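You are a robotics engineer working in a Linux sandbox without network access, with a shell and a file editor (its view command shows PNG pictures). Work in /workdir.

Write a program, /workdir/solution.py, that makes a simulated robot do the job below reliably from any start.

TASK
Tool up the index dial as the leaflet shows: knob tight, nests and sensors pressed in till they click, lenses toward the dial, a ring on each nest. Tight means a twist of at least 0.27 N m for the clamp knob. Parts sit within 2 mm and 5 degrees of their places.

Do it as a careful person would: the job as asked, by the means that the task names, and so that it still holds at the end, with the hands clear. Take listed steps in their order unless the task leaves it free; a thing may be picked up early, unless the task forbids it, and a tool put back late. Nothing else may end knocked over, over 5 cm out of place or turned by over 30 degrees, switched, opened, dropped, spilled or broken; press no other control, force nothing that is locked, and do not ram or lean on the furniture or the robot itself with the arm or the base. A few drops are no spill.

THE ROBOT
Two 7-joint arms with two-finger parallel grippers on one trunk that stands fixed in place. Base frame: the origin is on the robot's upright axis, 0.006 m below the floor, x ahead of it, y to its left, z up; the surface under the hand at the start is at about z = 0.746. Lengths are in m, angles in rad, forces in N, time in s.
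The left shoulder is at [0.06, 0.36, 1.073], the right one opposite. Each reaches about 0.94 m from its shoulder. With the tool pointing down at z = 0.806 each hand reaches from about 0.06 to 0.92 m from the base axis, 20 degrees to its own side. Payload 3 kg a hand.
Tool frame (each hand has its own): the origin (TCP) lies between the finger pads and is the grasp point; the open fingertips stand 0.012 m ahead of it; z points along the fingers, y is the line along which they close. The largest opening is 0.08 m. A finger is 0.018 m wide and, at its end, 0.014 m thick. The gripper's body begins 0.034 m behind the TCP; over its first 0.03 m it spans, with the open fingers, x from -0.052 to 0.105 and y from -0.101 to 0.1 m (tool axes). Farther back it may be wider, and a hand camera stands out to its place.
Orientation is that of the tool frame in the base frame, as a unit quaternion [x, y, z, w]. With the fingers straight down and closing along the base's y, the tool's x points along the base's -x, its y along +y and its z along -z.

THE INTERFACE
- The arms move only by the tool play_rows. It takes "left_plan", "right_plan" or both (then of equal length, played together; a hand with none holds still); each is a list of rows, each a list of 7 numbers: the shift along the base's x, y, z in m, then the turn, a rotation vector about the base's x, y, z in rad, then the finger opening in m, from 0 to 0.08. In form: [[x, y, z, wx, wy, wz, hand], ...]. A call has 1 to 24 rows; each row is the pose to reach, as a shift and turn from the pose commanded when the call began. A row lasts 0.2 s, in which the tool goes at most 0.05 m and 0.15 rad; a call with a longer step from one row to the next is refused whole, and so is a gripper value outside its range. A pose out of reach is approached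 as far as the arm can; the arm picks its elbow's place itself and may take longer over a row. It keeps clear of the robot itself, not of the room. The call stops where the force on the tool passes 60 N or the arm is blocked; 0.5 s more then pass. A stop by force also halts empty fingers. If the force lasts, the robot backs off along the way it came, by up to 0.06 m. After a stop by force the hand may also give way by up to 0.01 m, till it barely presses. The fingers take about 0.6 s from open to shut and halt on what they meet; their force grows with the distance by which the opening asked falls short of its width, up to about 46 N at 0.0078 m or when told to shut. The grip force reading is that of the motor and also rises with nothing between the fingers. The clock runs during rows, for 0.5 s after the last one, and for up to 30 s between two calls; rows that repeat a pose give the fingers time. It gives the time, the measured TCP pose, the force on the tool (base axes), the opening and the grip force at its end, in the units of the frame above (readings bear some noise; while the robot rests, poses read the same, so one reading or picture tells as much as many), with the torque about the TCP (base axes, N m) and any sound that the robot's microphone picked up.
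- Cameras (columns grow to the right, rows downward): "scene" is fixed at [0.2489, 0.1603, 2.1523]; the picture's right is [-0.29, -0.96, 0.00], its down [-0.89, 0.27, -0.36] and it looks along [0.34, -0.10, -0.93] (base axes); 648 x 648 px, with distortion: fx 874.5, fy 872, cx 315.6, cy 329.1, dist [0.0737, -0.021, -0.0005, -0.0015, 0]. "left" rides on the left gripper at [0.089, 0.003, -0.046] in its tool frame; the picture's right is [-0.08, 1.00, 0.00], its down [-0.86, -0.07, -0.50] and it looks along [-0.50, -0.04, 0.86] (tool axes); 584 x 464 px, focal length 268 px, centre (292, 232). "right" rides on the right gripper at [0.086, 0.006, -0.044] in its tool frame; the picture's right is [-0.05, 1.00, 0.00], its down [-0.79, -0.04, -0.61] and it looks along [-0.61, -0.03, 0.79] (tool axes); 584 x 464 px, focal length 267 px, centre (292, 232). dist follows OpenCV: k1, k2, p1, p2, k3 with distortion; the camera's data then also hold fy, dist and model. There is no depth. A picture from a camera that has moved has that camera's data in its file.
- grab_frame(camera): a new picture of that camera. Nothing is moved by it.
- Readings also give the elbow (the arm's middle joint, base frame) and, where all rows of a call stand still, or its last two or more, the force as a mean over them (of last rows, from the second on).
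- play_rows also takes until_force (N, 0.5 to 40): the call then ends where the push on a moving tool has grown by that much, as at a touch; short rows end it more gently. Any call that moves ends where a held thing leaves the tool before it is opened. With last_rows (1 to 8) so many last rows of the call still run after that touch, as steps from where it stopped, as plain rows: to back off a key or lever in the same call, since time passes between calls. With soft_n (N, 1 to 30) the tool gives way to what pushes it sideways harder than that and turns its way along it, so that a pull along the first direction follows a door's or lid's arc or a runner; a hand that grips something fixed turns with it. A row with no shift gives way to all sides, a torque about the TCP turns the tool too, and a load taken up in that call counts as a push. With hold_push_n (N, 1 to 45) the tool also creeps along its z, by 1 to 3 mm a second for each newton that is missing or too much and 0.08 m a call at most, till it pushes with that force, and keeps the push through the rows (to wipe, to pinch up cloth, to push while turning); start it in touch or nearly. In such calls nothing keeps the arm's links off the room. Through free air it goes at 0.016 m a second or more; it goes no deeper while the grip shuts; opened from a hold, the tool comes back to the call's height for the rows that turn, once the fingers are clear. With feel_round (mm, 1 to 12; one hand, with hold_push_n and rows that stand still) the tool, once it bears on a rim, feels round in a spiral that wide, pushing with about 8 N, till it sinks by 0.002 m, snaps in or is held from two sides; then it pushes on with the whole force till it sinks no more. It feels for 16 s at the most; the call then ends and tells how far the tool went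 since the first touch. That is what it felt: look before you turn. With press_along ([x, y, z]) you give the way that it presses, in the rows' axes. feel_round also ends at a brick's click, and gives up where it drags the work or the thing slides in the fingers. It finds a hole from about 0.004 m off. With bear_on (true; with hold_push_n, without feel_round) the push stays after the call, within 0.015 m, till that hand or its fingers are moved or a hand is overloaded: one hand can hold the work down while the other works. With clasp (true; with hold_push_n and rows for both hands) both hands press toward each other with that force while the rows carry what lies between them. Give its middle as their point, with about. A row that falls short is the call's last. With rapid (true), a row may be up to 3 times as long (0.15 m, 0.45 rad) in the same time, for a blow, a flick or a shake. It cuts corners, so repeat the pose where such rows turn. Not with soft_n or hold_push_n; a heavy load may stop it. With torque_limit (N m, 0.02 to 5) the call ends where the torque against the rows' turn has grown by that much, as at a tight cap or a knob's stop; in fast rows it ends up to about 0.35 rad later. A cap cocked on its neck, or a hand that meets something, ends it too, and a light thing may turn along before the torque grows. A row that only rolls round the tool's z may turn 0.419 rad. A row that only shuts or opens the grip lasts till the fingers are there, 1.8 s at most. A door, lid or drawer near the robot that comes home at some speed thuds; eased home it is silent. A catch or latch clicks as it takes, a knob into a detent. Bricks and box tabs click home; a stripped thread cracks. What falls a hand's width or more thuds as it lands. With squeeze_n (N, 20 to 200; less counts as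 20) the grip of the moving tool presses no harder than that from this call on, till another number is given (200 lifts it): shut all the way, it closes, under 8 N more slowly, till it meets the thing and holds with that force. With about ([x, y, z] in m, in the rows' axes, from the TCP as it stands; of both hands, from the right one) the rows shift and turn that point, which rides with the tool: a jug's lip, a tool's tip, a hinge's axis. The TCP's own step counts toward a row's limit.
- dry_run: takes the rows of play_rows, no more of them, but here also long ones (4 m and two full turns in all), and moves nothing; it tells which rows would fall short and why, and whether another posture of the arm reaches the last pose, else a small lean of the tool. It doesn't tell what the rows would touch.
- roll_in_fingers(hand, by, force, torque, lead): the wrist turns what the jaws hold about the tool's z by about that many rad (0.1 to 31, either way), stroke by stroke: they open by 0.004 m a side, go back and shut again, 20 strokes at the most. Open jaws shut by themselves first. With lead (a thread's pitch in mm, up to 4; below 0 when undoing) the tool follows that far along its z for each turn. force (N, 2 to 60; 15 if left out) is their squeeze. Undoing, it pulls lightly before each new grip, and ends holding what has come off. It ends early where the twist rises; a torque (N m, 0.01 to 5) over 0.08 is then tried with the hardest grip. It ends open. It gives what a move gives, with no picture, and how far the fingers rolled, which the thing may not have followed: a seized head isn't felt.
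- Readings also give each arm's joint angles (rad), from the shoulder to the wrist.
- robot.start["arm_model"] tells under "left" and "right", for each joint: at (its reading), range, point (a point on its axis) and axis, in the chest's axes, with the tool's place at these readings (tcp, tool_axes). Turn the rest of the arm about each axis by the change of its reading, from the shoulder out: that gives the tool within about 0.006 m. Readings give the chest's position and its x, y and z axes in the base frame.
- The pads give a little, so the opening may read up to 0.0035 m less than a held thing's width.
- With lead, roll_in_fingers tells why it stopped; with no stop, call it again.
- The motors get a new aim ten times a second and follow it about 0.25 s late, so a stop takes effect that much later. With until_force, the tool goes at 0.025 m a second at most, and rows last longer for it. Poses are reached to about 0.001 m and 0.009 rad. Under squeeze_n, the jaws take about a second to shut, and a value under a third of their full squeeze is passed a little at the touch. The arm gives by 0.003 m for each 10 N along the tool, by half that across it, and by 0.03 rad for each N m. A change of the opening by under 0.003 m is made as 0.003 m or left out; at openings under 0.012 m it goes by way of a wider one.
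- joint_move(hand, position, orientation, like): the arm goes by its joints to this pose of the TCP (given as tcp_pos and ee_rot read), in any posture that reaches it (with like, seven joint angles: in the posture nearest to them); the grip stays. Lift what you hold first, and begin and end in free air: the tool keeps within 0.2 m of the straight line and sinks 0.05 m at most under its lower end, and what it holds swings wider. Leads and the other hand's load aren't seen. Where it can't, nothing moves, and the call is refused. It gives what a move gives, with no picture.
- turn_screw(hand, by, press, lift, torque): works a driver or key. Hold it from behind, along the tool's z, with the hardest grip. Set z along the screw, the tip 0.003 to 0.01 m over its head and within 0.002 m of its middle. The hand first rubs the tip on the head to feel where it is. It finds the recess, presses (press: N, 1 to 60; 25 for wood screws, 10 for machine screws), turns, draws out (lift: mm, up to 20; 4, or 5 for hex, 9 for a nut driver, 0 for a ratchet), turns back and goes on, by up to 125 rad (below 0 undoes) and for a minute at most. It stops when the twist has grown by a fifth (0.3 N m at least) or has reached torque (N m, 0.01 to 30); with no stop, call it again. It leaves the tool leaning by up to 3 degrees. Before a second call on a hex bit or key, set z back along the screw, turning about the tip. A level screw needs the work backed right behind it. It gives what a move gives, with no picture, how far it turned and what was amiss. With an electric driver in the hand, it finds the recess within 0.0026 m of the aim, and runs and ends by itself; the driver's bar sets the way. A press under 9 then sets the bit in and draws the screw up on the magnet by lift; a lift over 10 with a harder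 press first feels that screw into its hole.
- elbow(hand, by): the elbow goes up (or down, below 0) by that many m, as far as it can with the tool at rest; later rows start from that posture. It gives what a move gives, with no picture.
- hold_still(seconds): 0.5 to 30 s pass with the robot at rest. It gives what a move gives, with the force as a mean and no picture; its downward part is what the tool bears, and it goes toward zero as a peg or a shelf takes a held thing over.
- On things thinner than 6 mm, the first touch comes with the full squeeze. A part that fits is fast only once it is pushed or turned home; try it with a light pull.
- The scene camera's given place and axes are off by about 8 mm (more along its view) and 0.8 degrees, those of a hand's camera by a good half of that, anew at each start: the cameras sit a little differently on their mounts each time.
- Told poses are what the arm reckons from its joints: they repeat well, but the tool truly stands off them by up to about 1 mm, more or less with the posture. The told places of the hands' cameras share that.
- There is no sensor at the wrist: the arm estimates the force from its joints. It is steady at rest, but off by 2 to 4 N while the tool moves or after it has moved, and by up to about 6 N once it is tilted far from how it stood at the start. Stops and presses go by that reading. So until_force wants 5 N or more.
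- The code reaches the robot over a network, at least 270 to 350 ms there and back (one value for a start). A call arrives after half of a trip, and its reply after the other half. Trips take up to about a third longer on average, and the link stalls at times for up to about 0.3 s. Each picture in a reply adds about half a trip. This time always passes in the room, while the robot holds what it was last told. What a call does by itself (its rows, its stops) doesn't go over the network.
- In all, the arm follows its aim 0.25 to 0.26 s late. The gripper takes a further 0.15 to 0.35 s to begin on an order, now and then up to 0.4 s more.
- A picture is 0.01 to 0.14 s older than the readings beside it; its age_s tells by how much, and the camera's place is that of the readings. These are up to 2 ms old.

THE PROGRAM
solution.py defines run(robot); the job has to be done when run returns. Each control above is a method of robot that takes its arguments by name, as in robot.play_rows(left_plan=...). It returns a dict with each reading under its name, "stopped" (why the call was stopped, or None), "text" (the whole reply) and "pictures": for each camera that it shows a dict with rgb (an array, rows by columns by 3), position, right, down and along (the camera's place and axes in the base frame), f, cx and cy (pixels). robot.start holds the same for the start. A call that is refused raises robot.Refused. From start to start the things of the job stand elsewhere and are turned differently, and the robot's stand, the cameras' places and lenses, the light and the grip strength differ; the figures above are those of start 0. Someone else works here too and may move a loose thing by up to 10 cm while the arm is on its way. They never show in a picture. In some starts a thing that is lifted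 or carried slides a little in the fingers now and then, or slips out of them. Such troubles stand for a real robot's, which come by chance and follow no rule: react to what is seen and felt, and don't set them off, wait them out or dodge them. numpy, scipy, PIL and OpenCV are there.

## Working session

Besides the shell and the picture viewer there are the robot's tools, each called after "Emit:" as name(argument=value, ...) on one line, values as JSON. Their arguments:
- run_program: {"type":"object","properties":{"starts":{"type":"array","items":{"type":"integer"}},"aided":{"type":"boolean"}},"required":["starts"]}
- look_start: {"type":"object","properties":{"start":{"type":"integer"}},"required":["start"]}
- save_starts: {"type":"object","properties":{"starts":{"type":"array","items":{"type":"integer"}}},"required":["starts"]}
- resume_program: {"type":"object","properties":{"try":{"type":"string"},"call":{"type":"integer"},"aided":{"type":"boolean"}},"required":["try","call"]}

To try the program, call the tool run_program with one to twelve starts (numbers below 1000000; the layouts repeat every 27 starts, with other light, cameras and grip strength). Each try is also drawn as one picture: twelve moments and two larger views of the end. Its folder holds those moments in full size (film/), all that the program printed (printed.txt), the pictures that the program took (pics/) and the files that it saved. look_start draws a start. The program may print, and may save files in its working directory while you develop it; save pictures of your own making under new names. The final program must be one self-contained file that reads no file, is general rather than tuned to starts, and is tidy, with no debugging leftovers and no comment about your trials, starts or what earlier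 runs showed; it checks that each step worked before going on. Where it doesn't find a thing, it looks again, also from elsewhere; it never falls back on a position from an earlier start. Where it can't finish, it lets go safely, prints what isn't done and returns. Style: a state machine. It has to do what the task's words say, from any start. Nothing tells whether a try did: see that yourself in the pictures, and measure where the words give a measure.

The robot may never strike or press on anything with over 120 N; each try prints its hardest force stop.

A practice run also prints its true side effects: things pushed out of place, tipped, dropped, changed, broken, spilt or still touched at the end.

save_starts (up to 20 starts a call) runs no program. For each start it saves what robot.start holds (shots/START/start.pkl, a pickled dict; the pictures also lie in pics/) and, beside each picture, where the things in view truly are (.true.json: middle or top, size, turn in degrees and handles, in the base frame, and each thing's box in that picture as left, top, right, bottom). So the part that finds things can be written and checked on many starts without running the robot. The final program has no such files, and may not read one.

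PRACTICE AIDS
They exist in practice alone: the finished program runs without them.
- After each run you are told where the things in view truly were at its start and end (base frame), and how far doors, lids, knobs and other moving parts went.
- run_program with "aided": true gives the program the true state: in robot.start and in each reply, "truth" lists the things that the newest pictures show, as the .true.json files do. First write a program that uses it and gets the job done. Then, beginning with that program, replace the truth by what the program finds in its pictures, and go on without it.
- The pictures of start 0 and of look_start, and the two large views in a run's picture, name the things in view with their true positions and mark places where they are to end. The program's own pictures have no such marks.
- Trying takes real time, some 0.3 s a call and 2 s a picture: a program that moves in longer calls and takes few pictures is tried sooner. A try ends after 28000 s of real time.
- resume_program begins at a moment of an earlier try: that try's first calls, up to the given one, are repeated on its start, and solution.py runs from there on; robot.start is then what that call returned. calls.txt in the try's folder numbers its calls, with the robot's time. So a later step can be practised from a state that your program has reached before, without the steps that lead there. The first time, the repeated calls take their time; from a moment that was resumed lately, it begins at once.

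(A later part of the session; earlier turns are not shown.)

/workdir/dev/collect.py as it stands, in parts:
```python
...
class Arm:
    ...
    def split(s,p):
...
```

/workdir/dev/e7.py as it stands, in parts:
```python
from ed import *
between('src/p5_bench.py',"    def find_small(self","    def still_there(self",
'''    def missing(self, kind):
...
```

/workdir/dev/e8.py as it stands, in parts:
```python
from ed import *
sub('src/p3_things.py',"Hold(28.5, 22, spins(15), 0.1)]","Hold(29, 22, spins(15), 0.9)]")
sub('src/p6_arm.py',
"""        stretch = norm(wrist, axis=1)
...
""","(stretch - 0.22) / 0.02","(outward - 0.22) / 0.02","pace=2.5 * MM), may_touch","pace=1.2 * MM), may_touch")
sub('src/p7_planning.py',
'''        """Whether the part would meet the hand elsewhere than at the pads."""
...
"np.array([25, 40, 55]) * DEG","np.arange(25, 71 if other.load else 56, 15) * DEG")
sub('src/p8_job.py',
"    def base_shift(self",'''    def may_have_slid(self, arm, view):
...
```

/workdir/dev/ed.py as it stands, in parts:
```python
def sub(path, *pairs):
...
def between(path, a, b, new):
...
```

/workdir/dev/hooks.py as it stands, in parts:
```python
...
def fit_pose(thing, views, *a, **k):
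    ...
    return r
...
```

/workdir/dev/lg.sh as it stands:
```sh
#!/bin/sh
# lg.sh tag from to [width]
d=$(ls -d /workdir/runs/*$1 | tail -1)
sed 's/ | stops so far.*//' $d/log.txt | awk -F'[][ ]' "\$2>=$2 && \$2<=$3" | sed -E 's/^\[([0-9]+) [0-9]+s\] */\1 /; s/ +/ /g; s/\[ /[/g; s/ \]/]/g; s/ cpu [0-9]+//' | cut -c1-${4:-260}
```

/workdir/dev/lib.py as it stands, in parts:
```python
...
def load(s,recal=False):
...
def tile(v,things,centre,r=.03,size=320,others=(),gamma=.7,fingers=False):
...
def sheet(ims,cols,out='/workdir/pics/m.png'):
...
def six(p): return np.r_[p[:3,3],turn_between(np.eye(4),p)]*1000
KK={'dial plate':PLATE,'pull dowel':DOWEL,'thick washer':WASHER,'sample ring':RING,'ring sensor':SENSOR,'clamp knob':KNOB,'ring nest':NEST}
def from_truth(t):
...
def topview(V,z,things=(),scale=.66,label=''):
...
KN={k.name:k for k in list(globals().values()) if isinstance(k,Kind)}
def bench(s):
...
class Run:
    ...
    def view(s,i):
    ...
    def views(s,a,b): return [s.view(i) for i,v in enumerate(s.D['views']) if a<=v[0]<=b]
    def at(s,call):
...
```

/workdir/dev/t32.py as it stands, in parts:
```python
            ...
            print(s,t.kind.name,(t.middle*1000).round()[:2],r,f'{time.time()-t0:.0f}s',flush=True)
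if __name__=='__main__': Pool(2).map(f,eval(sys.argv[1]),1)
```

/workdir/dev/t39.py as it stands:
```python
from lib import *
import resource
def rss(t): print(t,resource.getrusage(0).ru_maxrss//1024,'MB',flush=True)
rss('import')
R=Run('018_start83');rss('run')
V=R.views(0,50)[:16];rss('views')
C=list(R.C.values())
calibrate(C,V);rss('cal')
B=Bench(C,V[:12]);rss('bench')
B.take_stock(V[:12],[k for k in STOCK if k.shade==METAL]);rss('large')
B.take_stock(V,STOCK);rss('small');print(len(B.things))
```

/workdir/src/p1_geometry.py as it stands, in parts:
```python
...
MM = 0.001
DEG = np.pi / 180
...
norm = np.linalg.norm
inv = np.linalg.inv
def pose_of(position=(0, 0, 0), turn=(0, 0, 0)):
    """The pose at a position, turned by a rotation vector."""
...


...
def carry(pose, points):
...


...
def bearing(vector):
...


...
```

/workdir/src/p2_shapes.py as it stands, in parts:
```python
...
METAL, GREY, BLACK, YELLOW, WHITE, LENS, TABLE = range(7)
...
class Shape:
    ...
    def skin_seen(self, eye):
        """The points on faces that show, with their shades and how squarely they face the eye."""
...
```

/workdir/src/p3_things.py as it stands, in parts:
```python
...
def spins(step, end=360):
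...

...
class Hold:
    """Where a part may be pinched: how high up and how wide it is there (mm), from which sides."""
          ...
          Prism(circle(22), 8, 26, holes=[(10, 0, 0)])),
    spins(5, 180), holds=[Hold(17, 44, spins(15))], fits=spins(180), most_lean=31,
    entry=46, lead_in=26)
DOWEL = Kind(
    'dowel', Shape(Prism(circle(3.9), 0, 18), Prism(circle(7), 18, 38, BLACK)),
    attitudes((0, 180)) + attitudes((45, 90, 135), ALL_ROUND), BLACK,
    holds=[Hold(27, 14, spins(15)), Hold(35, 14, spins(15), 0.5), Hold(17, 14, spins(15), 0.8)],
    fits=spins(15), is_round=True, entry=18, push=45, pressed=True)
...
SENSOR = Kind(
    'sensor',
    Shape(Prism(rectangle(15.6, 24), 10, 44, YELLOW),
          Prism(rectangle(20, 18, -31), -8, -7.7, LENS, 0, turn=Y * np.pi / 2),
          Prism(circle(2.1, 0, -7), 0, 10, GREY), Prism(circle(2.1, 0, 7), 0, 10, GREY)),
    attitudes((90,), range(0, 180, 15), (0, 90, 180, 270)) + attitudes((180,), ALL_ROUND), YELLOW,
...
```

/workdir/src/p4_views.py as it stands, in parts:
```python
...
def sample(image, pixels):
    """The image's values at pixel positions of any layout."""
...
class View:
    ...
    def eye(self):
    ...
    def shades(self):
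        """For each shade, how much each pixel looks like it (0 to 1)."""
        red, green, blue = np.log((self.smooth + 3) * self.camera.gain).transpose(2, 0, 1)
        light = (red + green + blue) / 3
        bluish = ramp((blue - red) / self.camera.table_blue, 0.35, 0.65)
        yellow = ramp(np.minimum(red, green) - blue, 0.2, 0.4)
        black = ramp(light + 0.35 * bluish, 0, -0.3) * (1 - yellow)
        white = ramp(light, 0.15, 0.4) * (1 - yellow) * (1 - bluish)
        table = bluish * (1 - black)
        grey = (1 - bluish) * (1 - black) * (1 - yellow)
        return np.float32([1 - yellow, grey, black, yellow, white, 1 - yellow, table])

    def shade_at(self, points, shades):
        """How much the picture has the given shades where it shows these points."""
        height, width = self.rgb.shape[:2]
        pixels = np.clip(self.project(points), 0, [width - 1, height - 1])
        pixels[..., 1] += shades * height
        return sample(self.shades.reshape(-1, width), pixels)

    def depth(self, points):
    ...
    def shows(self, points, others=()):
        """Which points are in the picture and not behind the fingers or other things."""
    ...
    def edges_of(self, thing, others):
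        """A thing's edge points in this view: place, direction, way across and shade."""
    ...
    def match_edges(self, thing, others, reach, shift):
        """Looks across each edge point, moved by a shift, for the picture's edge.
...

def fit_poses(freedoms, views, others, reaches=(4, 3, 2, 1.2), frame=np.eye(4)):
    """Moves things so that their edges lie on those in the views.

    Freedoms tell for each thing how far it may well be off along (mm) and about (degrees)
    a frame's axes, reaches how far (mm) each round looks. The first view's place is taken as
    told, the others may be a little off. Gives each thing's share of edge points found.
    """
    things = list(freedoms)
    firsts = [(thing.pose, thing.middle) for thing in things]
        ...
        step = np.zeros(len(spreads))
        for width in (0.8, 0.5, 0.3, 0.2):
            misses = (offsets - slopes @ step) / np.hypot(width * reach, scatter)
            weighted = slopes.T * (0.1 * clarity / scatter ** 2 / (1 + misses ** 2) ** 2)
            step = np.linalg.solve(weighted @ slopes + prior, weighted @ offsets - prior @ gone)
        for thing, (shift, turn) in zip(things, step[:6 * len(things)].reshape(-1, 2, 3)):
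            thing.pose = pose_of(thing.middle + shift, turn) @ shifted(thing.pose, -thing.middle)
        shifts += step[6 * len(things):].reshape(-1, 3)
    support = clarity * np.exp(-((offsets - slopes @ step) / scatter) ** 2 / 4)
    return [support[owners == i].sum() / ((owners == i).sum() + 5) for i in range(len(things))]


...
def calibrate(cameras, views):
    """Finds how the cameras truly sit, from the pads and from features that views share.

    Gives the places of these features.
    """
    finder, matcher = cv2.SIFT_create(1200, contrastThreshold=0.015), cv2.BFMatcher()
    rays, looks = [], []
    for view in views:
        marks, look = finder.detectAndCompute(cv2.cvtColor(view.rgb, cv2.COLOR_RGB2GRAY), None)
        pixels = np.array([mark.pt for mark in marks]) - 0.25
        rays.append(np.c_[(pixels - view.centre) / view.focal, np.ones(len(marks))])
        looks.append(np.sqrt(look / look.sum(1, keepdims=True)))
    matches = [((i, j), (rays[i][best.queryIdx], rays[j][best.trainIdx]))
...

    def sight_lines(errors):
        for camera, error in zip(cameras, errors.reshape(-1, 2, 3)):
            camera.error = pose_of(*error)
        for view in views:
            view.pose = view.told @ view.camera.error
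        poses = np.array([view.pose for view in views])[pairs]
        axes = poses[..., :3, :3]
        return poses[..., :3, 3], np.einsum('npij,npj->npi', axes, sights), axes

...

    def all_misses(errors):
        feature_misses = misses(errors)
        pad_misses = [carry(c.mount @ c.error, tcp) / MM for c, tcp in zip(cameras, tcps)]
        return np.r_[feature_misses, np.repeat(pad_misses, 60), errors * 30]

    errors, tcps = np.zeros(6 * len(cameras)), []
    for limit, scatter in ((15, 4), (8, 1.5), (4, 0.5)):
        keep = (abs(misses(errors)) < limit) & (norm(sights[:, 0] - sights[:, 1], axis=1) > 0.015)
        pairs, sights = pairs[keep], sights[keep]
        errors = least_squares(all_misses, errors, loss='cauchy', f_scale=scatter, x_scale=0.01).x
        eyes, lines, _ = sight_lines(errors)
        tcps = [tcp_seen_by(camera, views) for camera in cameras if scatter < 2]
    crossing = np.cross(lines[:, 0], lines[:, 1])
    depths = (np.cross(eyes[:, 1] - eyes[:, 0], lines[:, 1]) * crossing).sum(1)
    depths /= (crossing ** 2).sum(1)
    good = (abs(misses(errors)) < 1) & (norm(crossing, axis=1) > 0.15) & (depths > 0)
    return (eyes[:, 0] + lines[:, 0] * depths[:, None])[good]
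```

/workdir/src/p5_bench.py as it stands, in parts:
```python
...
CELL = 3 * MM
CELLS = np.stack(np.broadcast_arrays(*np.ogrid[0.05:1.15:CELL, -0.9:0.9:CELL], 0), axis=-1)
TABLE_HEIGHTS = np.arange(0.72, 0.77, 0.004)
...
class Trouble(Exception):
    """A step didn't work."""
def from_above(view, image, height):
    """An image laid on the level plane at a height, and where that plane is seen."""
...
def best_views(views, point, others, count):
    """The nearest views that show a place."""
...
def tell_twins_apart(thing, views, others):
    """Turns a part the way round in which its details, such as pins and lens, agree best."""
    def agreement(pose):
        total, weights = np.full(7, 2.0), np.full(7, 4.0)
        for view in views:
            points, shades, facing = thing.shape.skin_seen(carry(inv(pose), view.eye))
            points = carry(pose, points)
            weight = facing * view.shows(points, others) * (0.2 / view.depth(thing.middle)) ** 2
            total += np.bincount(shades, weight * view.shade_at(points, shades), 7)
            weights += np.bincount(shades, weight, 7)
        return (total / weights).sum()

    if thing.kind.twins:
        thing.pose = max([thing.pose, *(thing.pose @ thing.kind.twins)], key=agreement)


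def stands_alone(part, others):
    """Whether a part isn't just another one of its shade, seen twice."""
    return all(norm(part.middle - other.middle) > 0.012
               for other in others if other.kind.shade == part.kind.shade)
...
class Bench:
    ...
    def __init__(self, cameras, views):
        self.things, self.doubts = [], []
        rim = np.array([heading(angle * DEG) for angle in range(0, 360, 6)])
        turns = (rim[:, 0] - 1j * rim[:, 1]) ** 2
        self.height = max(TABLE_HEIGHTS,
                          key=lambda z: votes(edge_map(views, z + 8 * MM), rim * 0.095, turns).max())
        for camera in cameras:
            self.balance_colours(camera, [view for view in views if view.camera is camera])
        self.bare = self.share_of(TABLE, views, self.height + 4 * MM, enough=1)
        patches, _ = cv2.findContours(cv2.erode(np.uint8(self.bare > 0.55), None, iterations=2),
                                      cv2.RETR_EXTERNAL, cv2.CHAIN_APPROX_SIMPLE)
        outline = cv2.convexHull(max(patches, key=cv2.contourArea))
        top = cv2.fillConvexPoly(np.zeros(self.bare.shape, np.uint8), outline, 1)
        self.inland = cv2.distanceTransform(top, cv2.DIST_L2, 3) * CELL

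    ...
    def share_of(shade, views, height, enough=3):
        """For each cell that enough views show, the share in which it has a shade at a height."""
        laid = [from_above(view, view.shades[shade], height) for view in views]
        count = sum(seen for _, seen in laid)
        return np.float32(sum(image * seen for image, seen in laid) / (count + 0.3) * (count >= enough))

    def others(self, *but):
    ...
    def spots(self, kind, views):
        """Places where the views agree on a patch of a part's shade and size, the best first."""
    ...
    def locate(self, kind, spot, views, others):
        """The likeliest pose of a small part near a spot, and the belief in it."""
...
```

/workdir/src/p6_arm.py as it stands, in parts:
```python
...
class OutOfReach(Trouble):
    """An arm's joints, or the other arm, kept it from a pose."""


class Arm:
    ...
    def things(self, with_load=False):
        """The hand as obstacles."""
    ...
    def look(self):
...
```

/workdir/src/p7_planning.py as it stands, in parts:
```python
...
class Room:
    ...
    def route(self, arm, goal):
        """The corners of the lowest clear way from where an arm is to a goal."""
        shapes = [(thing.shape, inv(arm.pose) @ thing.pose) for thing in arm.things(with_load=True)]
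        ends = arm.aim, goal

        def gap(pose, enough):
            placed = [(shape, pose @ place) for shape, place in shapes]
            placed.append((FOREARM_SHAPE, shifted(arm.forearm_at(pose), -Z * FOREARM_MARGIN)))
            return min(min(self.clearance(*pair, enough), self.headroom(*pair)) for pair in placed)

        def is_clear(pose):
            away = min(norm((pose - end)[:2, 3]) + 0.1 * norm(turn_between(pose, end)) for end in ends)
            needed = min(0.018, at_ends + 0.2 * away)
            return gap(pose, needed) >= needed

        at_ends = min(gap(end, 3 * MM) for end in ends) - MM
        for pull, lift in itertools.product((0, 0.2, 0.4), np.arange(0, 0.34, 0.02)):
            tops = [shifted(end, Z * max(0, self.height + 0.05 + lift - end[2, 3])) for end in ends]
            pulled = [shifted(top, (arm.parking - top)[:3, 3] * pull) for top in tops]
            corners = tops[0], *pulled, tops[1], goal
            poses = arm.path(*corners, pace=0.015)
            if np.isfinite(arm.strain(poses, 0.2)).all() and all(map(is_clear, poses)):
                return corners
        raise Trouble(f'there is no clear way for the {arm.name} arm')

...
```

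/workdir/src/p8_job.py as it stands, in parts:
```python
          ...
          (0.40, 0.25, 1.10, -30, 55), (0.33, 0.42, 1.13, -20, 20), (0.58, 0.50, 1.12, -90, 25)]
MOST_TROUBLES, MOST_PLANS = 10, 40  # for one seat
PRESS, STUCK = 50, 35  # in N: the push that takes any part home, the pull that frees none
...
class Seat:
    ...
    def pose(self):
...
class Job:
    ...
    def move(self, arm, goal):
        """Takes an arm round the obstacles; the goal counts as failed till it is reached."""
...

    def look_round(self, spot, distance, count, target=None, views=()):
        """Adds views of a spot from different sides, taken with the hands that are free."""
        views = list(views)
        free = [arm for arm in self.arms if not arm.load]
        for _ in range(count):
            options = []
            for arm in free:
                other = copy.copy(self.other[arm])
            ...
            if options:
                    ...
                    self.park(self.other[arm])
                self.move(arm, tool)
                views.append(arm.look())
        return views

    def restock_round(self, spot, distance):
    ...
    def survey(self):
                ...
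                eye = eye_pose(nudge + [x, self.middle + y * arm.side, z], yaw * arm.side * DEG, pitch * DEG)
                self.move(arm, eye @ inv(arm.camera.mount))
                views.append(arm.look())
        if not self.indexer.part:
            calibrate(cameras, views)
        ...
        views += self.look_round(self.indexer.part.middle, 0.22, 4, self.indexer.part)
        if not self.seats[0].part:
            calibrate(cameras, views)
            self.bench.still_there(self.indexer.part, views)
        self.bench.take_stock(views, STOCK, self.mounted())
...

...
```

```bash
cd /workdir/dev && cat > t41.py <<'E'
from lib import *
R=Run('018_start93');J=R.at(204);B=J.bench
V=R.views(0,50)[:16]
im=topview(V,B.height,B.things,1.2)
m=np.uint8(cv2.resize(B.inland,None,fx=1.2,fy=1.2)[::-1,::-1]>0);c,_=cv2.findContours(m,0,1);cv2.drawContours(im,c,-1,(0,255,0),1)
p=np.array([.415,.728,.766]);print('inland',B.inland[tuple(((p-CELLS[0,0])[:2]/CELL).astype(int))])
vs=best_views(V,p,[],8);print([norm(v.eye-p).round(2) for v in vs])
T=[tile(v,[],p,.04,180) for v in vs[:4]];T+=[T[0]*0]*(4-len(T))
Image.fromarray(np.vstack([im,np.hstack(T)])).save('/workdir/pics/m.png')
print(B.locate(DOWEL,p+Z*.009,V,B.things))
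for i,s in enumerate(itertools.islice(B.spots(DOWEL,V),60)):
    if norm(s-p)<.04: print(i,s)
E
python t41.py
```

```text
inland 0.1584388
[np.float64(0.39), np.float64(0.39)]
(0, None)
```

View /workdir/pics/m.png

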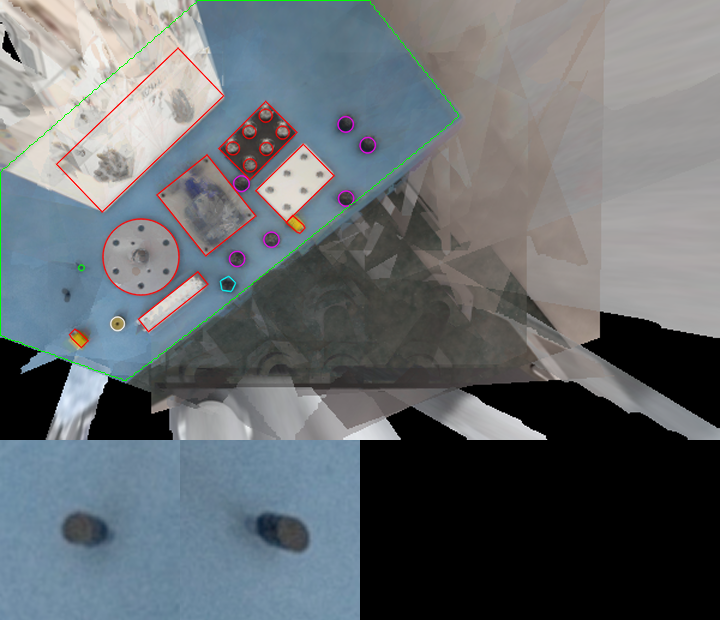

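```bash
cd /workdir/dev && cat > t42.py <<'E'
from lib import *
A=pickle.load(open('../data/all.pkl','rb'));Lg=pickle.load(open('../data/large.pkl','rb'))
for s in range(54,81):
    st=pickle.load(open(f'/workdir/data/s{s}.pkl','rb'))['start'];I=Lg[s][0][1]
    P=np.array([carry(inv(I),p[:3,3]) for n,p in A[s] if KN[n].holds]);W=np.array([p[:3,3] for n,p in A[s] if KN[n].holds])
    print(s,'mid %.2f'%((st['left_tcp_pos'][1]+st['right_tcp_pos'][1])/2),'idx',I[:2,3],round(bearing(I[:3,0])/DEG),'rel',P.min(0)[:2],P.max(0)[:2],'r %.2f'%norm(P[:,:2],axis=1).max(),'abs',W.min(0)[:2],W.max(0)[:2])
st=Run('018_start93').D['start'];print(st['left_tcp_pos'],st['right_tcp_pos'])
E
python t42.py; grep -n "SURVEY\|survey" collect.py | head
```

```text
54 mid 0.01 idx [0.69 0.01] 1 rel [-0.16 -0.37] [0.19 0.39] r 0.41 abs [ 0.53 -0.36] [0.88 0.4 ]
55 mid -0.02 idx [ 0.66 -0.02] 4 rel [-0.16 -0.36] [0.21 0.36] r 0.38 abs [ 0.5  -0.37] [0.88 0.35]
56 mid -0.16 idx [ 0.66 -0.13] -6 rel [-0.16 -0.39] [0.2  0.44] r 0.45 abs [ 0.49 -0.52] [0.89 0.31]
57 mid 0.05 idx [0.67 0.05] 0 rel [-0.19 -0.39] [0.21 0.39] r 0.44 abs [ 0.48 -0.34] [0.88 0.44]
58 mid 0.05 idx [0.56 0.08] -1 rel [-0.15 -0.42] [0.21 0.47] r 0.47 abs [ 0.41 -0.34] [0.77 0.55]
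59 mid -0.00 idx [ 0.45 -0.04] -5 rel [-0.16 -0.42] [0.2  0.46] r 0.46 abs [ 0.3  -0.46] [0.67 0.42]
60 mid -0.02 idx [ 0.62 -0.04] -3 rel [-0.18 -0.4 ] [0.2  0.45] r 0.47 abs [ 0.45 -0.43] [0.81 0.42]
61 mid -0.01 idx [ 0.46 -0.08] 4 rel [-0.16 -0.41] [0.19 0.41] r 0.42 abs [ 0.28 -0.49] [0.65 0.33]
62 mid 0.04 idx [0.63 0.04] 1 rel [-0.19 -0.43] [0.15 0.41] r 0.43 abs [ 0.44 -0.38] [0.79 0.45]
63 mid 0.04 idx [ 0.52 -0.01] 6 rel [-0.18 -0.37] [0.21 0.43] r 0.44 abs [ 0.35 -0.37] [0.73 0.42]
64 mid -0.17 idx [ 0.68 -0.19] -7 rel [-0.16 -0.37] [0.17 0.47] r 0.47 abs [ 0.49 -0.54] [0.86 0.28]
65 mid -0.04 idx [ 0.7  -0.06] 4 rel [-0.16 -0.4 ] [0.18 0.43] r 0.43 abs [ 0.53 -0.46] [0.87 0.37]
66 mid 0.27 idx [0.61 0.36] 38 rel [-0.17 -0.41] [0.12 0.46] r 0.46 abs [ 0.32 -0.02] [0.86 0.73]
67 mid 0.02 idx [0.57 0.03] 3 rel [-0.17 -0.41] [0.26 0.31] r 0.42 abs [ 0.41 -0.37] [0.82 0.35]
68 mid 0.01 idx [0.54 0.05] -3 rel [-0.17 -0.38] [0.25 0.4 ] r 0.45 abs [ 0.36 -0.32] [0.81 0.45]
69 mid 0.01 idx [ 0.55 -0.01] 5 rel [-0.14 -0.36] [0.26 0.43] r 0.47 abs [ 0.4  -0.38] [0.84 0.44]
70 mid -0.12 idx [ 0.67 -0.11] 0 rel [-0.18 -0.38] [0.18 0.38] r 0.40 abs [ 0.49 -0.49] [0.85 0.28]
71 mid -0.15 idx [ 0.62 -0.17] -7 rel [-0.16 -0.4 ] [0.2  0.43] r 0.43 abs [ 0.42 -0.57] [0.79 0.25]
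72 mid -0.05 idx [ 0.5  -0.03] 6 rel [-0.12 -0.41] [0.24 0.42] r 0.46 abs [ 0.37 -0.44] [0.69 0.39]
73 mid -0.10 idx [ 0.64 -0.21] -5 rel [-0.18 -0.4 ] [0.24 0.38] r 0.43 abs [ 0.48 -0.62] [0.91 0.17]
74 mid -0.07 idx [ 0.47 -0.08] 5 rel [-0.14 -0.41] [0.27 0.44] r 0.45 abs [ 0.32 -0.47] [0.76 0.37]
75 mid -0.08 idx [ 0.65 -0.09] 4 rel [-0.15 -0.39] [0.2  0.42] r 0.46 abs [ 0.49 -0.48] [0.84 0.34]
76 mid 0.08 idx [ 0.6  -0.01] 3 rel [-0.16 -0.38] [0.18 0.49] r 0.50 abs [ 0.45 -0.39] [0.79 0.47]
77 mid -0.06 idx [ 0.45 -0.04] -6 rel [-0.17 -0.4 ] [0.19 0.46] r 0.46 abs [ 0.27 -0.43] [0.61 0.41]
78 mid 0.03 idx [ 0.45 -0.03] -6 rel [-0.16 -0.37] [0.24 0.48] r 0.49 abs [ 0.27 -0.4 ] [0.66 0.44]
79 mid 0.03 idx [0.49 0.  ] -2 rel [-0.16 -0.41] [0.3  0.44] r 0.46 abs [ 0.32 -0.4 ] [0.78 0.43]
80 mid -0.05 idx [ 0.54 -0.04] 2 rel [-0.17 -0.38] [0.19 0.41] r 0.41 abs [ 0.38 -0.42] [0.73 0.36]
[0.4023, 0.3811, 1.0984] [0.6227, 0.0021, 1.135]
31:            A.go(eye_pose([x,mid+y*A.side,h],yaw*DEG*A.side,pitch*DEG)@inv(A.mount));shot(A,'survey')
```

```bash
cd /workdir/dev && cat > t43.py <<'E'
from lib import *
R=Run('018_start97');J=R.at(300);B=J.bench;t=J.part
V=R.views(0,50)[:16];O=B.others(t)
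vs=best_views(V,t.middle,O,7)+[R.view(59),R.view(60)]
T=[tile(v,[],t.middle,.04,240) for v in vs]
for tw in [np.eye(4)]+SENSOR.twins:
    q=t.at(t.pose@tw);print([round(fit_pose(q.at(q.pose),[v],O,(1,1,1,2,2,2)),2) for v in vs], round(fit_pose(q.at(q.pose),vs[:7],O,(1,1,1,2,2,2)),2))
J=R.at(316);t=J.part
vs=[R.view(61),R.view(62)];T+=[tile(v,[],t.middle,.04,240) for v in vs]
for tw in [np.eye(4)]+SENSOR.twins:
    q=t.at(t.pose@tw);print([round(fit_pose(q.at(q.pose),[v],O,(3,3,3,12,12,12)),2) for v in vs])
sheet(T,4)
E
python t43.py | sed 's/np.float64//g'
```

```text
[(0.64), (0.6), (0.38), (0.36), (0.55), (0.38), (0.42), (0.35), (0.38)] 0.47
[(0.57), (0.52), (0.51), (0.54), (0.46), (0.46), (0.5), (0.55), (0.67)] 0.52
[(0.45), (0.42), (0.39), (0.4), (0.38), (0.36), (0.4), (0.39), (0.5)] 0.41
[(0.46), (0.38), (0.28), (0.29), (0.43), (0.3), (0.34), (0.27), (0.31)] 0.35
[(0.86), (0.19)]
[(0.69), (0.59)]
[(0.63), (0.36)]
[(0.87), (0.24)]
```

View /workdir/pics/m.png

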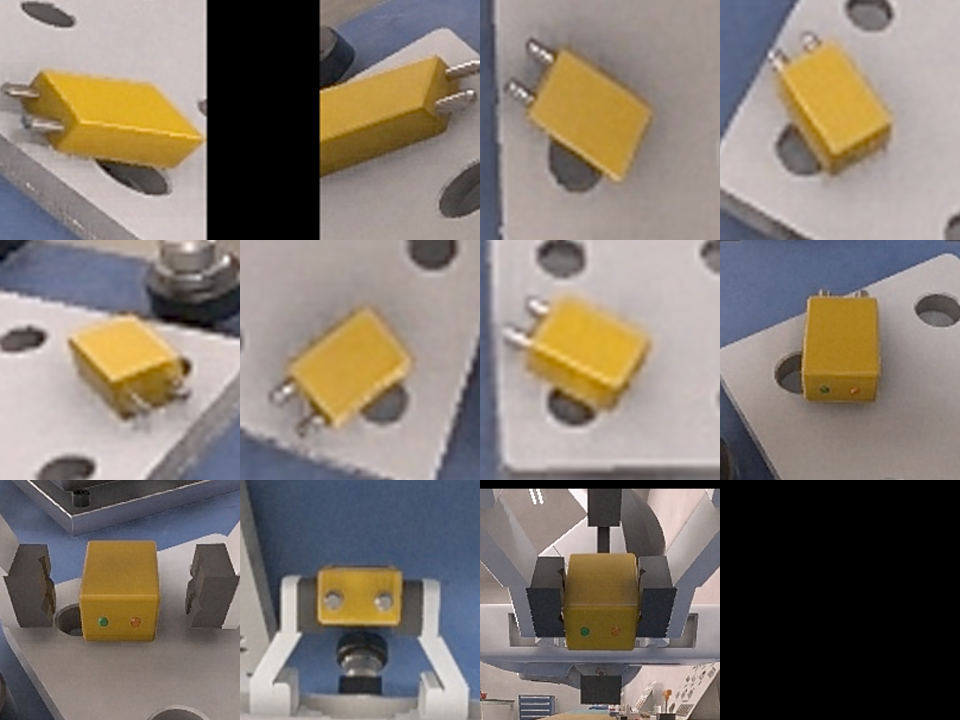

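```bash
cd /workdir/dev && cat > t44.py <<'E'
from lib import *
from multiprocessing import Pool
cv2.setNumThreads(1)
def parts(thing,views,others):
    out=[]
    for pose in [thing.pose,*(thing.pose@thing.kind.twins)]:
        total, weights = np.full(7, 2.0), np.full(7, 4.0);t2,w2=np.full(7,1.0),np.full(7,4.0)
        for view in views:
            near=(0.2 / view.depth(thing.middle)) ** 2
            points, shades, facing = thing.shape.skin_seen(carry(inv(pose), view.eye))
            points = carry(pose, points)
            weight = facing * view.shows(points, others) * near
            total += np.bincount(shades, weight * view.shade_at(points, shades), 7)
            weights += np.bincount(shades, weight, 7)
            sh=view.edges_of(thing.at(pose),others)[-1]
            _,_,off,cl,sc=view.match_edges(thing.at(pose),others,1.2*MM,0)
            t2+=np.bincount(sh,near*cl*np.exp(-(off/sc)**2/4),7);w2+=np.bincount(sh,None,7)*near
        out.append(((total/weights).sum(),(t2/w2)[GREY],(t2/w2)[LENS],(t2/w2)[YELLOW]))
    return np.array(out)
def f(tag):
    R=Run(tag);S=R.D['snaps'];J=R.at(S[1][0]);B=J.bench;V=R.views(0,S[1][0])[:16];r=[]
    T=[t for v in V for t in v.truth if t['name']=='ring sensor']
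    for t in B.things:
        if t.kind is SENSOR:
            O=B.others(t);e=min([norm(t.middle-q['centre']) for q in T]+[1]);p=parts(t,best_views(V,t.middle,O,7),O)
            r.append(f'{tag} e{e*1000:.0f} '+' | '.join(str((p[0]-p[1:])[:,i]) for i in range(4)))
    return '\n'.join(r)
if __name__=='__main__':
    tags=[d.split('/')[-2] for d in sorted(glob.glob('/workdir/runs/01[68]*/dump.pkl'))]
    for r in Pool(2).map(f,tags,1): print(r)
E
python t44.py
```

```text
016_start55 e2 [0.73 1.1  0.47] | [ 0.26  0.26 -0.  ] | [ 0.06 -0.02  0.01] | [0.01 0.01 0.  ]
016_start55 e1 [0.46 0.95 0.48] | [0.36 0.36 0.  ] | [0.   0.13 0.12] | [0.01 0.01 0.  ]
016_start57 e1 [-0.01  0.51  0.51] | [0.31 0.31 0.  ] | [0.   0.22 0.22] | [ 0.03  0.03 -0.  ]
016_start57 e1 [0.61 1.13 0.52] | [0.26 0.26 0.  ] | [0.   0.17 0.17] | [-0.01 -0.01  0.  ]
016_start61 e0 [0.59 1.12 0.52] | [0.28 0.28 0.  ] | [0.   0.2  0.21] | [ 0.01  0.01 -0.  ]
016_start61 e1 [0.12 0.63 0.51] | [0.37 0.37 0.  ] | [0.   0.23 0.23] | [0.01 0.01 0.  ]
016_start62 e1 [0.41 0.92 0.51] | [0.33 0.33 0.  ] | [0.   0.13 0.12] | [0.01 0.01 0.  ]
016_start62 e1 [0.56 1.08 0.52] | [0.29 0.29 0.  ] | [0.   0.23 0.23] | [ 0.01  0.01 -0.  ]
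016_start63 e0 [0.67 1.2  0.52] | [0.35 0.35 0.  ] | [0.  0.2 0.2] | [0. 0. 0.]
016_start63 e1 [0.02 0.55 0.54] | [ 0.18  0.18 -0.  ] | [0.   0.21 0.21] | [0. 0. 0.]
016_start65 e1 [0.37 0.94 0.53] | [0.27 0.27 0.  ] | [0.   0.17 0.16] | [0.03 0.03 0.  ]
016_start65 e1 [0.72 1.26 0.54] | [0.42 0.42 0.  ] | [0.   0.14 0.17] | [0.02 0.02 0.  ]
016_start75 e1 [0.65 1.18 0.53] | [0.28 0.28 0.  ] | [0.   0.22 0.21] | [0.01 0.01 0.  ]
016_start75 e1 [0.46 0.94 0.49] | [0.21 0.21 0.  ] | [0.   0.11 0.15] | [ 0.01  0.01 -0.  ]
016_start77 e1 [0.58 1.09 0.51] | [0.39 0.39 0.  ] | [0.   0.22 0.21] | [0.02 0.02 0.  ]
016_start77 e3 [0.39 0.91 0.51] | [0.23 0.23 0.  ] | [0.   0.13 0.13] | [ 0.  0. -0.]
016_start78 e0 [0.56 1.09 0.53] | [0.35 0.35 0.  ] | [0.   0.22 0.22] | [0.01 0.01 0.  ]
016_start78 e1 [0.08 0.6  0.52] | [0.23 0.23 0.  ] | [0.   0.21 0.22] | [0.01 0.01 0.  ]
016_start79 e1 [0.53 1.06 0.53] | [ 0.28  0.28 -0.  ] | [0.   0.18 0.19] | [ 0.  0. -0.]
016_start79 e1 [0.18 0.72 0.53] | [ 0.39  0.39 -0.  ] | [0.   0.22 0.21] | [0. 0. 0.]
018_start105 e1 [0.53 1.03 0.5 ] | [0.41 0.41 0.  ] | [0.   0.19 0.19] | [0. 0. 0.]
018_start105 e1 [0.12 0.62 0.5 ] | [0.3 0.3 0. ] | [0.   0.21 0.21] | [ 0.01  0.01 -0.  ]
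018_start81 e1 [0.66 1.19 0.53] | [ 0.46  0.46 -0.  ] | [0.   0.23 0.23] | [0.01 0.01 0.  ]
018_start81 e1 [0.31 0.84 0.52] | [ 0.23  0.23 -0.  ] | [0.   0.21 0.18] | [0.04 0.04 0.  ]
018_start83 e1 [0.74 1.28 0.54] | [ 0.32  0.32 -0.  ] | [0.   0.22 0.23] | [-0.01 -0.01  0.  ]
018_start83 e1 [0.41 0.92 0.5 ] | [0.23 0.23 0.  ] | [0.   0.1  0.12] | [0. 0. 0.]
018_start85 e1 [0.49 1.05 0.52] | [0.33 0.33 0.  ] | [0.   0.15 0.14] | [0.01 0.01 0.  ]
018_start85 e1 [0.58 1.12 0.54] | [0.28 0.28 0.  ] | [0.   0.16 0.16] | [0. 0. 0.]
018_start87 e1 [0.62 1.14 0.51] | [0.33 0.33 0.  ] | [0.   0.19 0.19] | [0.01 0.01 0.  ]
018_start87 e1 [0.17 0.69 0.51] | [0.24 0.24 0.  ] | [0.   0.16 0.14] | [0.03 0.03 0.  ]
018_start93 e0 [0.35 0.84 0.49] | [0.28 0.28 0.  ] | [0.04 0.34 0.35] | [0. 0. 0.]
018_start93 e1 [0.36 0.86 0.46] | [0.16 0.16 0.  ] | [0.   0.15 0.15] | [0.01 0.01 0.  ]
018_start94 e1 [0.66 0.88 0.4 ] | [ 0.32  0.32 -0.  ] | [0.24 0.15 0.14] | [0.01 0.01 0.  ]
018_start94 e1 [0.49 1.02 0.53] | [0.27 0.27 0.  ] | [0.   0.2  0.19] | [0.02 0.02 0.  ]
018_start95 e1 [0.68 1.19 0.52] | [0.38 0.38 0.  ] | [0.   0.18 0.2 ] | [0.01 0.01 0.  ]
018_start95 e1 [0.58 1.12 0.51] | [0.37 0.37 0.  ] | [0.   0.21 0.19] | [ 0.02  0.02 -0.  ]
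018_start96 e0 [0.52 1.07 0.55] | [0.29 0.29 0.  ] | [0.   0.21 0.19] | [0.01 0.01 0.  ]
018_start96 e1 [0.46 1.03 0.55] | [ 0.28  0.28 -0.  ] | [0.   0.16 0.16] | [0.02 0.02 0.  ]
018_start97 e10 [0.06 0.57 0.52] | [-0.34 -0.34  0.  ] | [0.   0.16 0.17] | [-0.05 -0.05  0.  ]
018_start97 e1 [0.48 1.   0.52] | [0.32 0.32 0.  ] | [0.   0.16 0.16] | [0.02 0.02 0.  ]
```

```bash
cd /workdir && grep -c line_up runs/018*/log.txt; grep -c look_at_load runs/018*/log.txt | tr '\n' ' '; grep -h "check dial plate v" runs/018*/log.txt | cut -c1-150; grep -n "passed its limit" runs/018_start87/log.txt | cut -c1-100;  grep -n "did not go in" runs/018_start94/log.txt | cut -c1-100
```

```text
runs/018_start105/log.txt:1
runs/018_start81/log.txt:0
runs/018_start82/log.txt:0
runs/018_start83/log.txt:1
runs/018_start85/log.txt:0
runs/018_start87/log.txt:1
runs/018_start91/log.txt:0
runs/018_start93/log.txt:0
runs/018_start94/log.txt:0
runs/018_start95/log.txt:0
runs/018_start96/log.txt:1
runs/018_start97/log.txt:0
runs/018_start105/log.txt:1 runs/018_start81/log.txt:9 runs/018_start82/log.txt:0 runs/018_start83/log.txt:0 runs/018_start85/log.txt:1 runs/018_start87/log.txt:0 runs/018_start91/log.txt:0 runs/018_start93/log.txt:0 runs/018_start94/log.txt:2 runs/018_start95/log.txt:0 runs/018_start96/log.txt:0 runs/018_start97/log.txt:2 [140 339s]    check dial plate v[35, 36, 37] share 0.69 col 0.98 moved [0.1 0.1 0.7] [0.3 0.1 1.8] est-true [ 0.4  0.4 -0.8] tilt 0.2/0
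[163 384s]    check dial plate v[40, 41, 42] share 0.65 col 0.99 moved [0.5 0.2 0.4] [-0.  -0.1  0.2] est-true [ 0.8  0.7 -0.8] tilt 0.1/0
[145 347s]    check dial plate v[37, 38, 39] share 0.62 col 0.99 moved [-0.1 -0.3  0.6] [-0.1 -0.2  1. ] est-true [-0.3  1.  -0.2] tilt 0.2/0
[166 393s]    check dial plate v[42, 43, 44] share 0.61 col 0.98 moved [-0.2  0.1  0.4] [-0.2  0.1 -0.3] est-true [-1.1  0.  -0.8] tilt 0.2/0
[111 274s]    check dial plate v[27, 28, 29] share 0.66 col 0.99 moved [ 0.1  0.2 -0.3] [-0.1  0.1  0.3] est-true [-0.9  1.2 -0.5] tilt 0.2/0
[103 271s]    check dial plate v[27, 28, 29] share 0.62 col 0.98 moved [ 0.7 -0.3  0.8] [-0.3 -0.2  0.8] est-true [-0.1 -0.4  0.5] tilt 0.2/0
[121 307s]    check dial plate v[32, 33, 34] share 0.58 col 0.98 moved [-0.2  0.2  0.1] [0.1 0.1 0.2] est-true [-0.  -0.1  0.4] tilt 0.2/0
[270 696s]    check dial plate v[83, 84, 85] share 0.59 col 0.87 moved [ 0.3 -0.2  0.6] [-0.   0.2 -0.1] est-true [-0.3  0.5 -0.8] tilt 0.3/0
[155 392s]    check dial plate v[40, 41, 42] share 0.55 col 0.91 moved [-0.3 -0.1  0.3] [-0.1 -0.1 -0.7] est-true [ 0.1  0.1 -0.8] tilt 0.1/0
[98 258s]    check dial plate v[23, 24, 25] share 0.64 col 0.98 moved [ 0.1 -0.2  0.5] [-0.   0.1  0.1] est-true [-0.4  0.7  0.6] tilt 0.3/0
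[109 321s]    check dial plate v[30, 31, 32] share 0.64 col 0.96 moved [-0.3  0.4 -0.3] [ 0.2 -0.2 -0.6] est-true [ 0.2 -0.4 -0.4] tilt 0.1/0
[129 366s]    check dial plate v[35, 36, 37] share 0.65 col 0.87 moved [-0.6 -0.1 -0.1] [ 0.  0. -0.] est-true [ 0.   0.5 -0.5] tilt 0.2/0
[107 268s]    check dial plate v[27, 28, 29] share 0.63 col 0.98 moved [-0.3 -0.2  1.2] [-0.1 -0.3 -0.6] est-true [-0.6 -0.8  0.3] tilt 0.3/0
87:[140 344s]    >> play_rows stopped in row 3 (left hand): the force on the tool passed its limit a
103:[171 423s] !! TROUBLE Trouble('the dowel did not go in')
```

```bash
cd /workdir && sh dev/lg.sh 018_start94 155 225 330 | grep -v -E "elbow|is_seated|confirm|load best"; echo; sh dev/lg.sh 018_start87 130 146 430 | grep -v elbow
```

```text
155 base_shift indexer v[40, 41, 42] share 0.58 col 0.00 moved [0. 0.5 0.7] [-0. -0. 0.] 
155 check dial plate v[40, 41, 42] share 0.55 col 0.91 moved [-0.3 -0.1 0.3] [-0.1 -0.1 -0.7] est-true [0.1 0.1 -0.8] tilt 0.1/0
155 == choose
155 dowel at [406.9 -74.6 759.] tilt 0: left insert w14 c0.1 tcp [0. 0. 33.] lean 0,0 open 34 to [613.1 34.3 793.8]
155 == pick dowel
160 feel_to False lag [-0. -0.1 -0.4] F [0.2 -2.8 1.1] gap 34.3
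162 grip lag [0.2 -0. 0.] F [0.5 -3.3 1.1] gap 13.5
163 feel_to False lag [0.6 0.4 0.] F [-0.2 -1. -1.4] gap 13.5
164 == insert dowel
166 refit_load dowel v[45] share 0.49 col 0.96 moved [-0.2 -0. -0.1] [-0. 0. -0.] est-true [0.5 -0.6 -0.2] tilt 0.1/0
166 base_shift dial plate v[45] share 0.56 col 0.90 moved [-0.4 0.4 0.] [0. -0. -0.] est-true [-0.2 0. -1.2] tilt 0.0/0
168 feel_to True rel [0.1 0.2 16.2] lag [0.4 -0.3 -0.] F [-0.4 -1.2 1.] gap 13.3
171 push_down rel [0.1 0.3 16.1] lag [0.3 -0.1 -0.1] F [-1.6 -0.2 0.6] gap 13.3 42.9(1,-1,11) 42.9(-0,-1,18) 42.8(-2,-0,1)
171 !! TROUBLE Trouble('the dowel did not go in')
171 == recover dowel
174 == look_at_load dowel
179 refit_load dowel v[46, 47, 48] share 0.60 col 0.90 moved [-0. 0.4 -0.2] [0.1 0.1 0.] est-true [-0.2 -0.2 -0.1] tilt 0.1/0
179 == choose dowel
179 dowel at [612.8 34.8 874.9] tilt 0: left insert w15 c0.0 tcp [0.2 -0.1 33.1] lean -,0 open 0 to [613.1 34.3 793.8]
179 == insert dowel
183 base_shift dial plate v[49] share 0.62 col 0.92 moved [0.6 0.6 0.5] [0. 0. -0.] est-true [-0.2 0.2 -0.7] tilt 0.0/0
185 feel_to True rel [0.4 0.1 16.1] lag [-0.4 -0.4 0.] F [0.8 -1.7 0.2] gap 12.7
188 push_down rel [-0.2 0.4 13.] lag [-1. -0.1 0.] F [0.1 -2.9 -0.2] gap 12.7 43.0(-0,-0,10) 39.9(3,-3,11) 39.9(0,-3,-0)
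197 push_down rel [-0.1 0.5 0.1] lag [0.1 -0.3 0.] F [-0.2 -2.3 2.3] gap 12.7 39.9(-1,-2,9) 39.9(-2,-2,18) 38.0(0,-2,24) 37.4(-2,-2,32) 31.3(3,-3,28) 30.6(-3,2,37) 27.0(-1,-1,39) 27.0(-2,-1,47) 27.0(-0,-2,2)
199 == press dowel
203 feel_to True rel [0.1 -0.1 50.8] lag [0.1 -0.1 -0.] F [0.5 -0.7 0.3] gap 0.0
211 push_down rel [-0.3 0.1 50.7] lag [0. -0.1 0.2] F [0.6 -1. 4.5] gap 0.0 44.5(0,0,9) 44.5(-1,1,17) 44.4(-0,-1,24) 44.4(0,0,31) 44.4(-0,-1,39) 44.3(-0,0,45) 44.3(-3,2,52) 44.5(1,-1,4)
212 == check dowel
213 base_shift dial plate v[50] share 0.53 col 0.80 moved [0.2 1. 0.2] [-0. 0. 0.] est-true [-0.7 0.6 -1.1] tilt 0.0/0
213 == choose
213 dowel at [510.1 344. 758.3] tilt 0: left insert w14 c0.6 tcp [0.4 -1.5 40.8] lean 15,15 open 34 to [533.2 30.9 793.8]
213 == pick dowel
218 feel_to False lag [-0.3 -0.2 -0.7] F [1.3 -1.1 0.6] gap 34.1
220 grip lag [0.2 0. -0.5] F [0.5 -0.7 0.3] gap 12.7
221 feel_to False lag [0.2 -0.1 -0.4] F [0.8 0.3 -1.3] gap 12.7
222 == insert dowel
225 refit_load dowel v[53] share 0.49 col 0.98 moved [0.3 0.1 0.1] [-0. -0.1 -0.] est-true [0.7 0.3 -1.3] tilt 0.2/0
225 base_shift dial plate v[53] share 0.54 col 0.71 moved [-0.2 0.6 0.3] [0. -0. -0.1] est-true [-1. 0.2 -1.] tilt 0.0/0

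130 feel_to False lag [-0.1 -0.4 -0.1] F [1.7 -0.3 0.4] gap 12.9
131 == insert dowel
133 refit_load dowel v[37] share 0.47 col 0.96 moved [-0.5 0.2 -0.4] [-0. 0. 0.] est-true [1.4 -1.2 -0.3] tilt 0.2/0
133 load best off plan [0.6 0.1] est-true [1.4 -1.2 -0.3] tilt 0.2/0
133 base_shift dial plate v[37] share 0.61 col 0.97 moved [0.4 0.2 0.1] [-0. -0. 0.1] est-true [0.1 -0.1 0.3] tilt 0.0/0
135 feel_to True rel [1.4 -0.5 12.2] lag [1. -0.5 -0.] F [1.7 0.2 1.8] gap 12.9
140 >> play_rows stopped in row 3 (left hand): the force on the tool passed its limit at 60 N (the readings are from after the stop); the commanded pose is now the measured one
145 push_down rel [1.5 0.1 -0.4] lag [-0.5 -0.6 0.1] F [-0.5 -1.2 2.9] gap 12.9 29.8(4,-0,9) 27.6(0,0,15) 22.1(5,-1,14) 18.2(3,-2,16) 17.3(2,0,4) 17.2(-2,-1,15) 17.2(-2,1,26) 17.2(-0,-1,35) 17.2(-1,2,45) 17.3(-0,-1,3)
```

```bash
cd /workdir/dev && cat > e9.py <<'E'
from ed import *
sub('src/p4_views.py',
'"""For each shade, how much each pixel looks like it (0 to 1)."""','"""For each shade, how much each pixel looks like it (0 to 255)."""',
'return np.float32([1 - yellow, grey, black, yellow, white, 1 - yellow, table])',
'return np.uint8(255 * np.array([1 - yellow, grey, black, yellow, white, 1 - yellow, table]))',
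'return sample(self.shades.reshape(-1, width), pixels)','return sample(self.shades.reshape(-1, width), pixels) / 255',
'''    """Finds how the cameras truly sit, from the pads and from features that views share.

    Gives the places of these features.
    """''','''    """Finds how the cameras truly sit, from the pads and from features that views share."""''',
'        eyes, lines, _ = sight_lines(errors)\n','        sight_lines(errors)\n',
'''    crossing = np.cross(lines[:, 0], lines[:, 1])
    depths = (np.cross(eyes[:, 1] - eyes[:, 0], lines[:, 1]) * crossing).sum(1)
    depths /= (crossing ** 2).sum(1)
    good = (abs(misses(errors)) < 1) & (norm(crossing, axis=1) > 0.15) & (depths > 0)
    return (eyes[:, 0] + lines[:, 0] * depths[:, None])[good]
''','')
between('src/p4_views.py','    def sight_lines(errors):','    def all_misses','''    def adopt(errors):
        for camera, error in zip(cameras, errors.reshape(-1, 2, 3)):
            camera.error = pose_of(*error)
        for view in views:
            view.pose = view.told @ view.camera.error

    def misses(errors):
        adopt(errors)
        poses = np.array([view.pose for view in views])[pairs]
        eyes, axes = poses[..., :3, 3], poses[..., :3, :3]
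        lines = np.einsum('npij,npj->npi', axes, sights)
        planes = np.cross((eyes[:, 1] - eyes[:, 0])[:, None], lines[:, ::-1])
        slopes = np.einsum('npi,npij->npj', planes, axes[..., :2])
        return focal * (planes[:, 0] * lines[:, 0]).sum(1) / norm(slopes, axis=(1, 2))

''')
sub('src/p4_views.py','        sight_lines(errors)\n','        adopt(errors)\n')
between('src/p5_bench.py','    def agreement(pose):','    if thing.kind.twins:','''    def agreement(pose):
        total, weights = np.full((2, 7), [[2.0], [1.0]]), np.full((2, 7), 4.0)
        for view in views:
            nearness = (0.2 / view.depth(thing.middle)) ** 2
            points, shades, facing = thing.shape.skin_seen(carry(inv(pose), view.eye))
            points = carry(pose, points)
            weight = nearness * facing * view.shows(points, others)
            total[0] += np.bincount(shades, weight * view.shade_at(points, shades), 7)
            weights[0] += np.bincount(shades, weight, 7)
            *_, shades = view.edges_of(thing.at(pose), others)
            *_, offsets, clarity, scatter = view.match_edges(thing.at(pose), others, 1.2 * MM, 0)
            total[1] += nearness * np.bincount(shades, support_of(offsets, clarity, scatter), 7)
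            weights[1] += nearness * np.bincount(shades, minlength=7)
        faces, edges = (total / weights).sum(1)
        return faces + 2.5 * edges

''')
sub('src/p4_views.py','''def fit_poses(''','''def support_of(offsets, clarity, scatter):
    """How well the picture's edges bear out edge points (0 to 1)."""
    return clarity * np.exp(-(offsets / scatter) ** 2 / 4)


def fit_poses(''','support = clarity * np.exp(-((offsets - slopes @ step) / scatter) ** 2 / 4)','support = support_of(offsets - slopes @ step, clarity, scatter)')
sub('src/p5_bench.py',
'-0.9:0.9:CELL','-0.99:0.99:CELL',
'''        laid = [from_above(view, view.shades[shade], height) for view in views]
        count = sum(seen for _, seen in laid)
        return np.float32(sum(image * seen for image, seen in laid) / (count + 0.3) * (count >= enough))''',
'''        images, seen = zip(*(from_above(view, view.shades[shade], height) for view in views))
        total, count = np.sum(images, axis=0, where=seen), np.sum(seen, axis=0)
        return np.float32(total / 255 / (count + 0.3) * (count >= enough))''',
'''        self.bare = self.share_of''','''        self.find_table(views)

    def find_table(self, views):
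        """Finds where the table shows, and how far each cell lies from its edge."""
        self.bare = self.share_of''')
sub('src/p3_things.py','Hold(17, 44, spins(15))','Hold(21, 44, spins(15))')
sub('src/p7_planning.py',"raise Trouble(f'there is no clear way","raise OutOfReach(f'there is no clear way")
sub('src/p6_arm.py','''"""An arm's joints, or the other arm, kept it from a pose."""''','''"""An arm's joints, the other arm or things in the way keep it from a pose."""''')
sub('src/p8_job.py',
'''MOST_TROUBLES, MOST''','''# The outskirts of where parts may lie, in the indexer's frame.
OUTSKIRTS = np.array([(x, y, 0.02) for y in (0.48, -0.48) for x in (-0.15, 0.22)] + [(-0.19, 0, 0.02)])
MOST_TROUBLES, MOST''',
'''    def look_round(''','''    def look_from(self, arm, tool):
        """A view from a tool pose, or from as near to it as the arm gets."""
        with contextlib.suppress(OutOfReach):
            self.move(arm, tool)
        return arm.look()

    def look_round(''',
'''                self.move(arm, tool)
                views.append(arm.look())
        return views
''','''                views.append(self.look_from(arm, tool))
        return views
''',
'''                self.move(arm, eye @ inv(arm.camera.mount))
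                views.append(arm.look())
''','''                views.append(self.look_from(arm, eye @ inv(arm.camera.mount)))
''',
'''        if not self.seats[0].part:
            calibrate(cameras, views)
''','''        for spot in carry(self.indexer.part.pose, OUTSKIRTS):
            near = [view for view in best_views(views, spot, [], 4) if norm(view.eye - spot) < 0.6]
            views += self.look_round(spot, 0.3, 3 - len(near), views=near)[len(near):]
        if not self.seats[0].part:
            calibrate(cameras, views)
            self.bench.find_table(views)
''')
E
python e9.py && python t39.py && cat > t45.py <<'E'
from lib import *
for d in sorted(glob.glob('/workdir/runs/01[68]*/dump.pkl')):
    R=Run(d.split('/')[-2]);S=R.D['snaps'];J=R.at(S[1][0]);V=R.views(0,S[1][0])[:16]
    print(d.split('/')[-2],[len([v for v in best_views(V,s,[],9) if norm(v.eye-s)<.6]) for s in carry(J.indexer.part.pose,OUTSKIRTS)],min(len(best_views(V,t.middle,J.bench.others(t),9)) for t in J.bench.things[6:]))
E
python t45.py
```

```text
import 119 MB
run 125 MB
views 212 MB
cal 276 MB
bench 296 MB
large 327 MB
small 332 MB
24
016_start55 [4, 2, 4, 2, 9] 8
016_start57 [3, 2, 4, 2, 9] 8
016_start61 [4, 5, 2, 3, 7] 5
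016_start62 [4, 2, 4, 2, 9] 6
016_start63 [4, 6, 3, 3, 8] 6
016_start65 [5, 2, 4, 1, 9] 9
016_start75 [3, 2, 3, 2, 9] 8
016_start77 [3, 5, 3, 4, 7] 4
016_start78 [4, 5, 2, 2, 7] 5
016_start79 [4, 5, 2, 4, 8] 5
018_start105 [4, 5, 2, 3, 7] 5
018_start81 [3, 1, 5, 2, 8] 8
018_start83 [4, 2, 4, 3, 8] 6
018_start85 [3, 3, 4, 5, 8] 6
018_start87 [3, 2, 4, 3, 9] 4
018_start93 [0, 1, 5, 1, 9] 4
018_start94 [3, 3, 3, 4, 9] 8
018_start95 [3, 5, 4, 4, 8] 5
018_start96 [4, 4, 4, 4, 9] 8
018_start97 [4, 2, 4, 2, 9] 7
```

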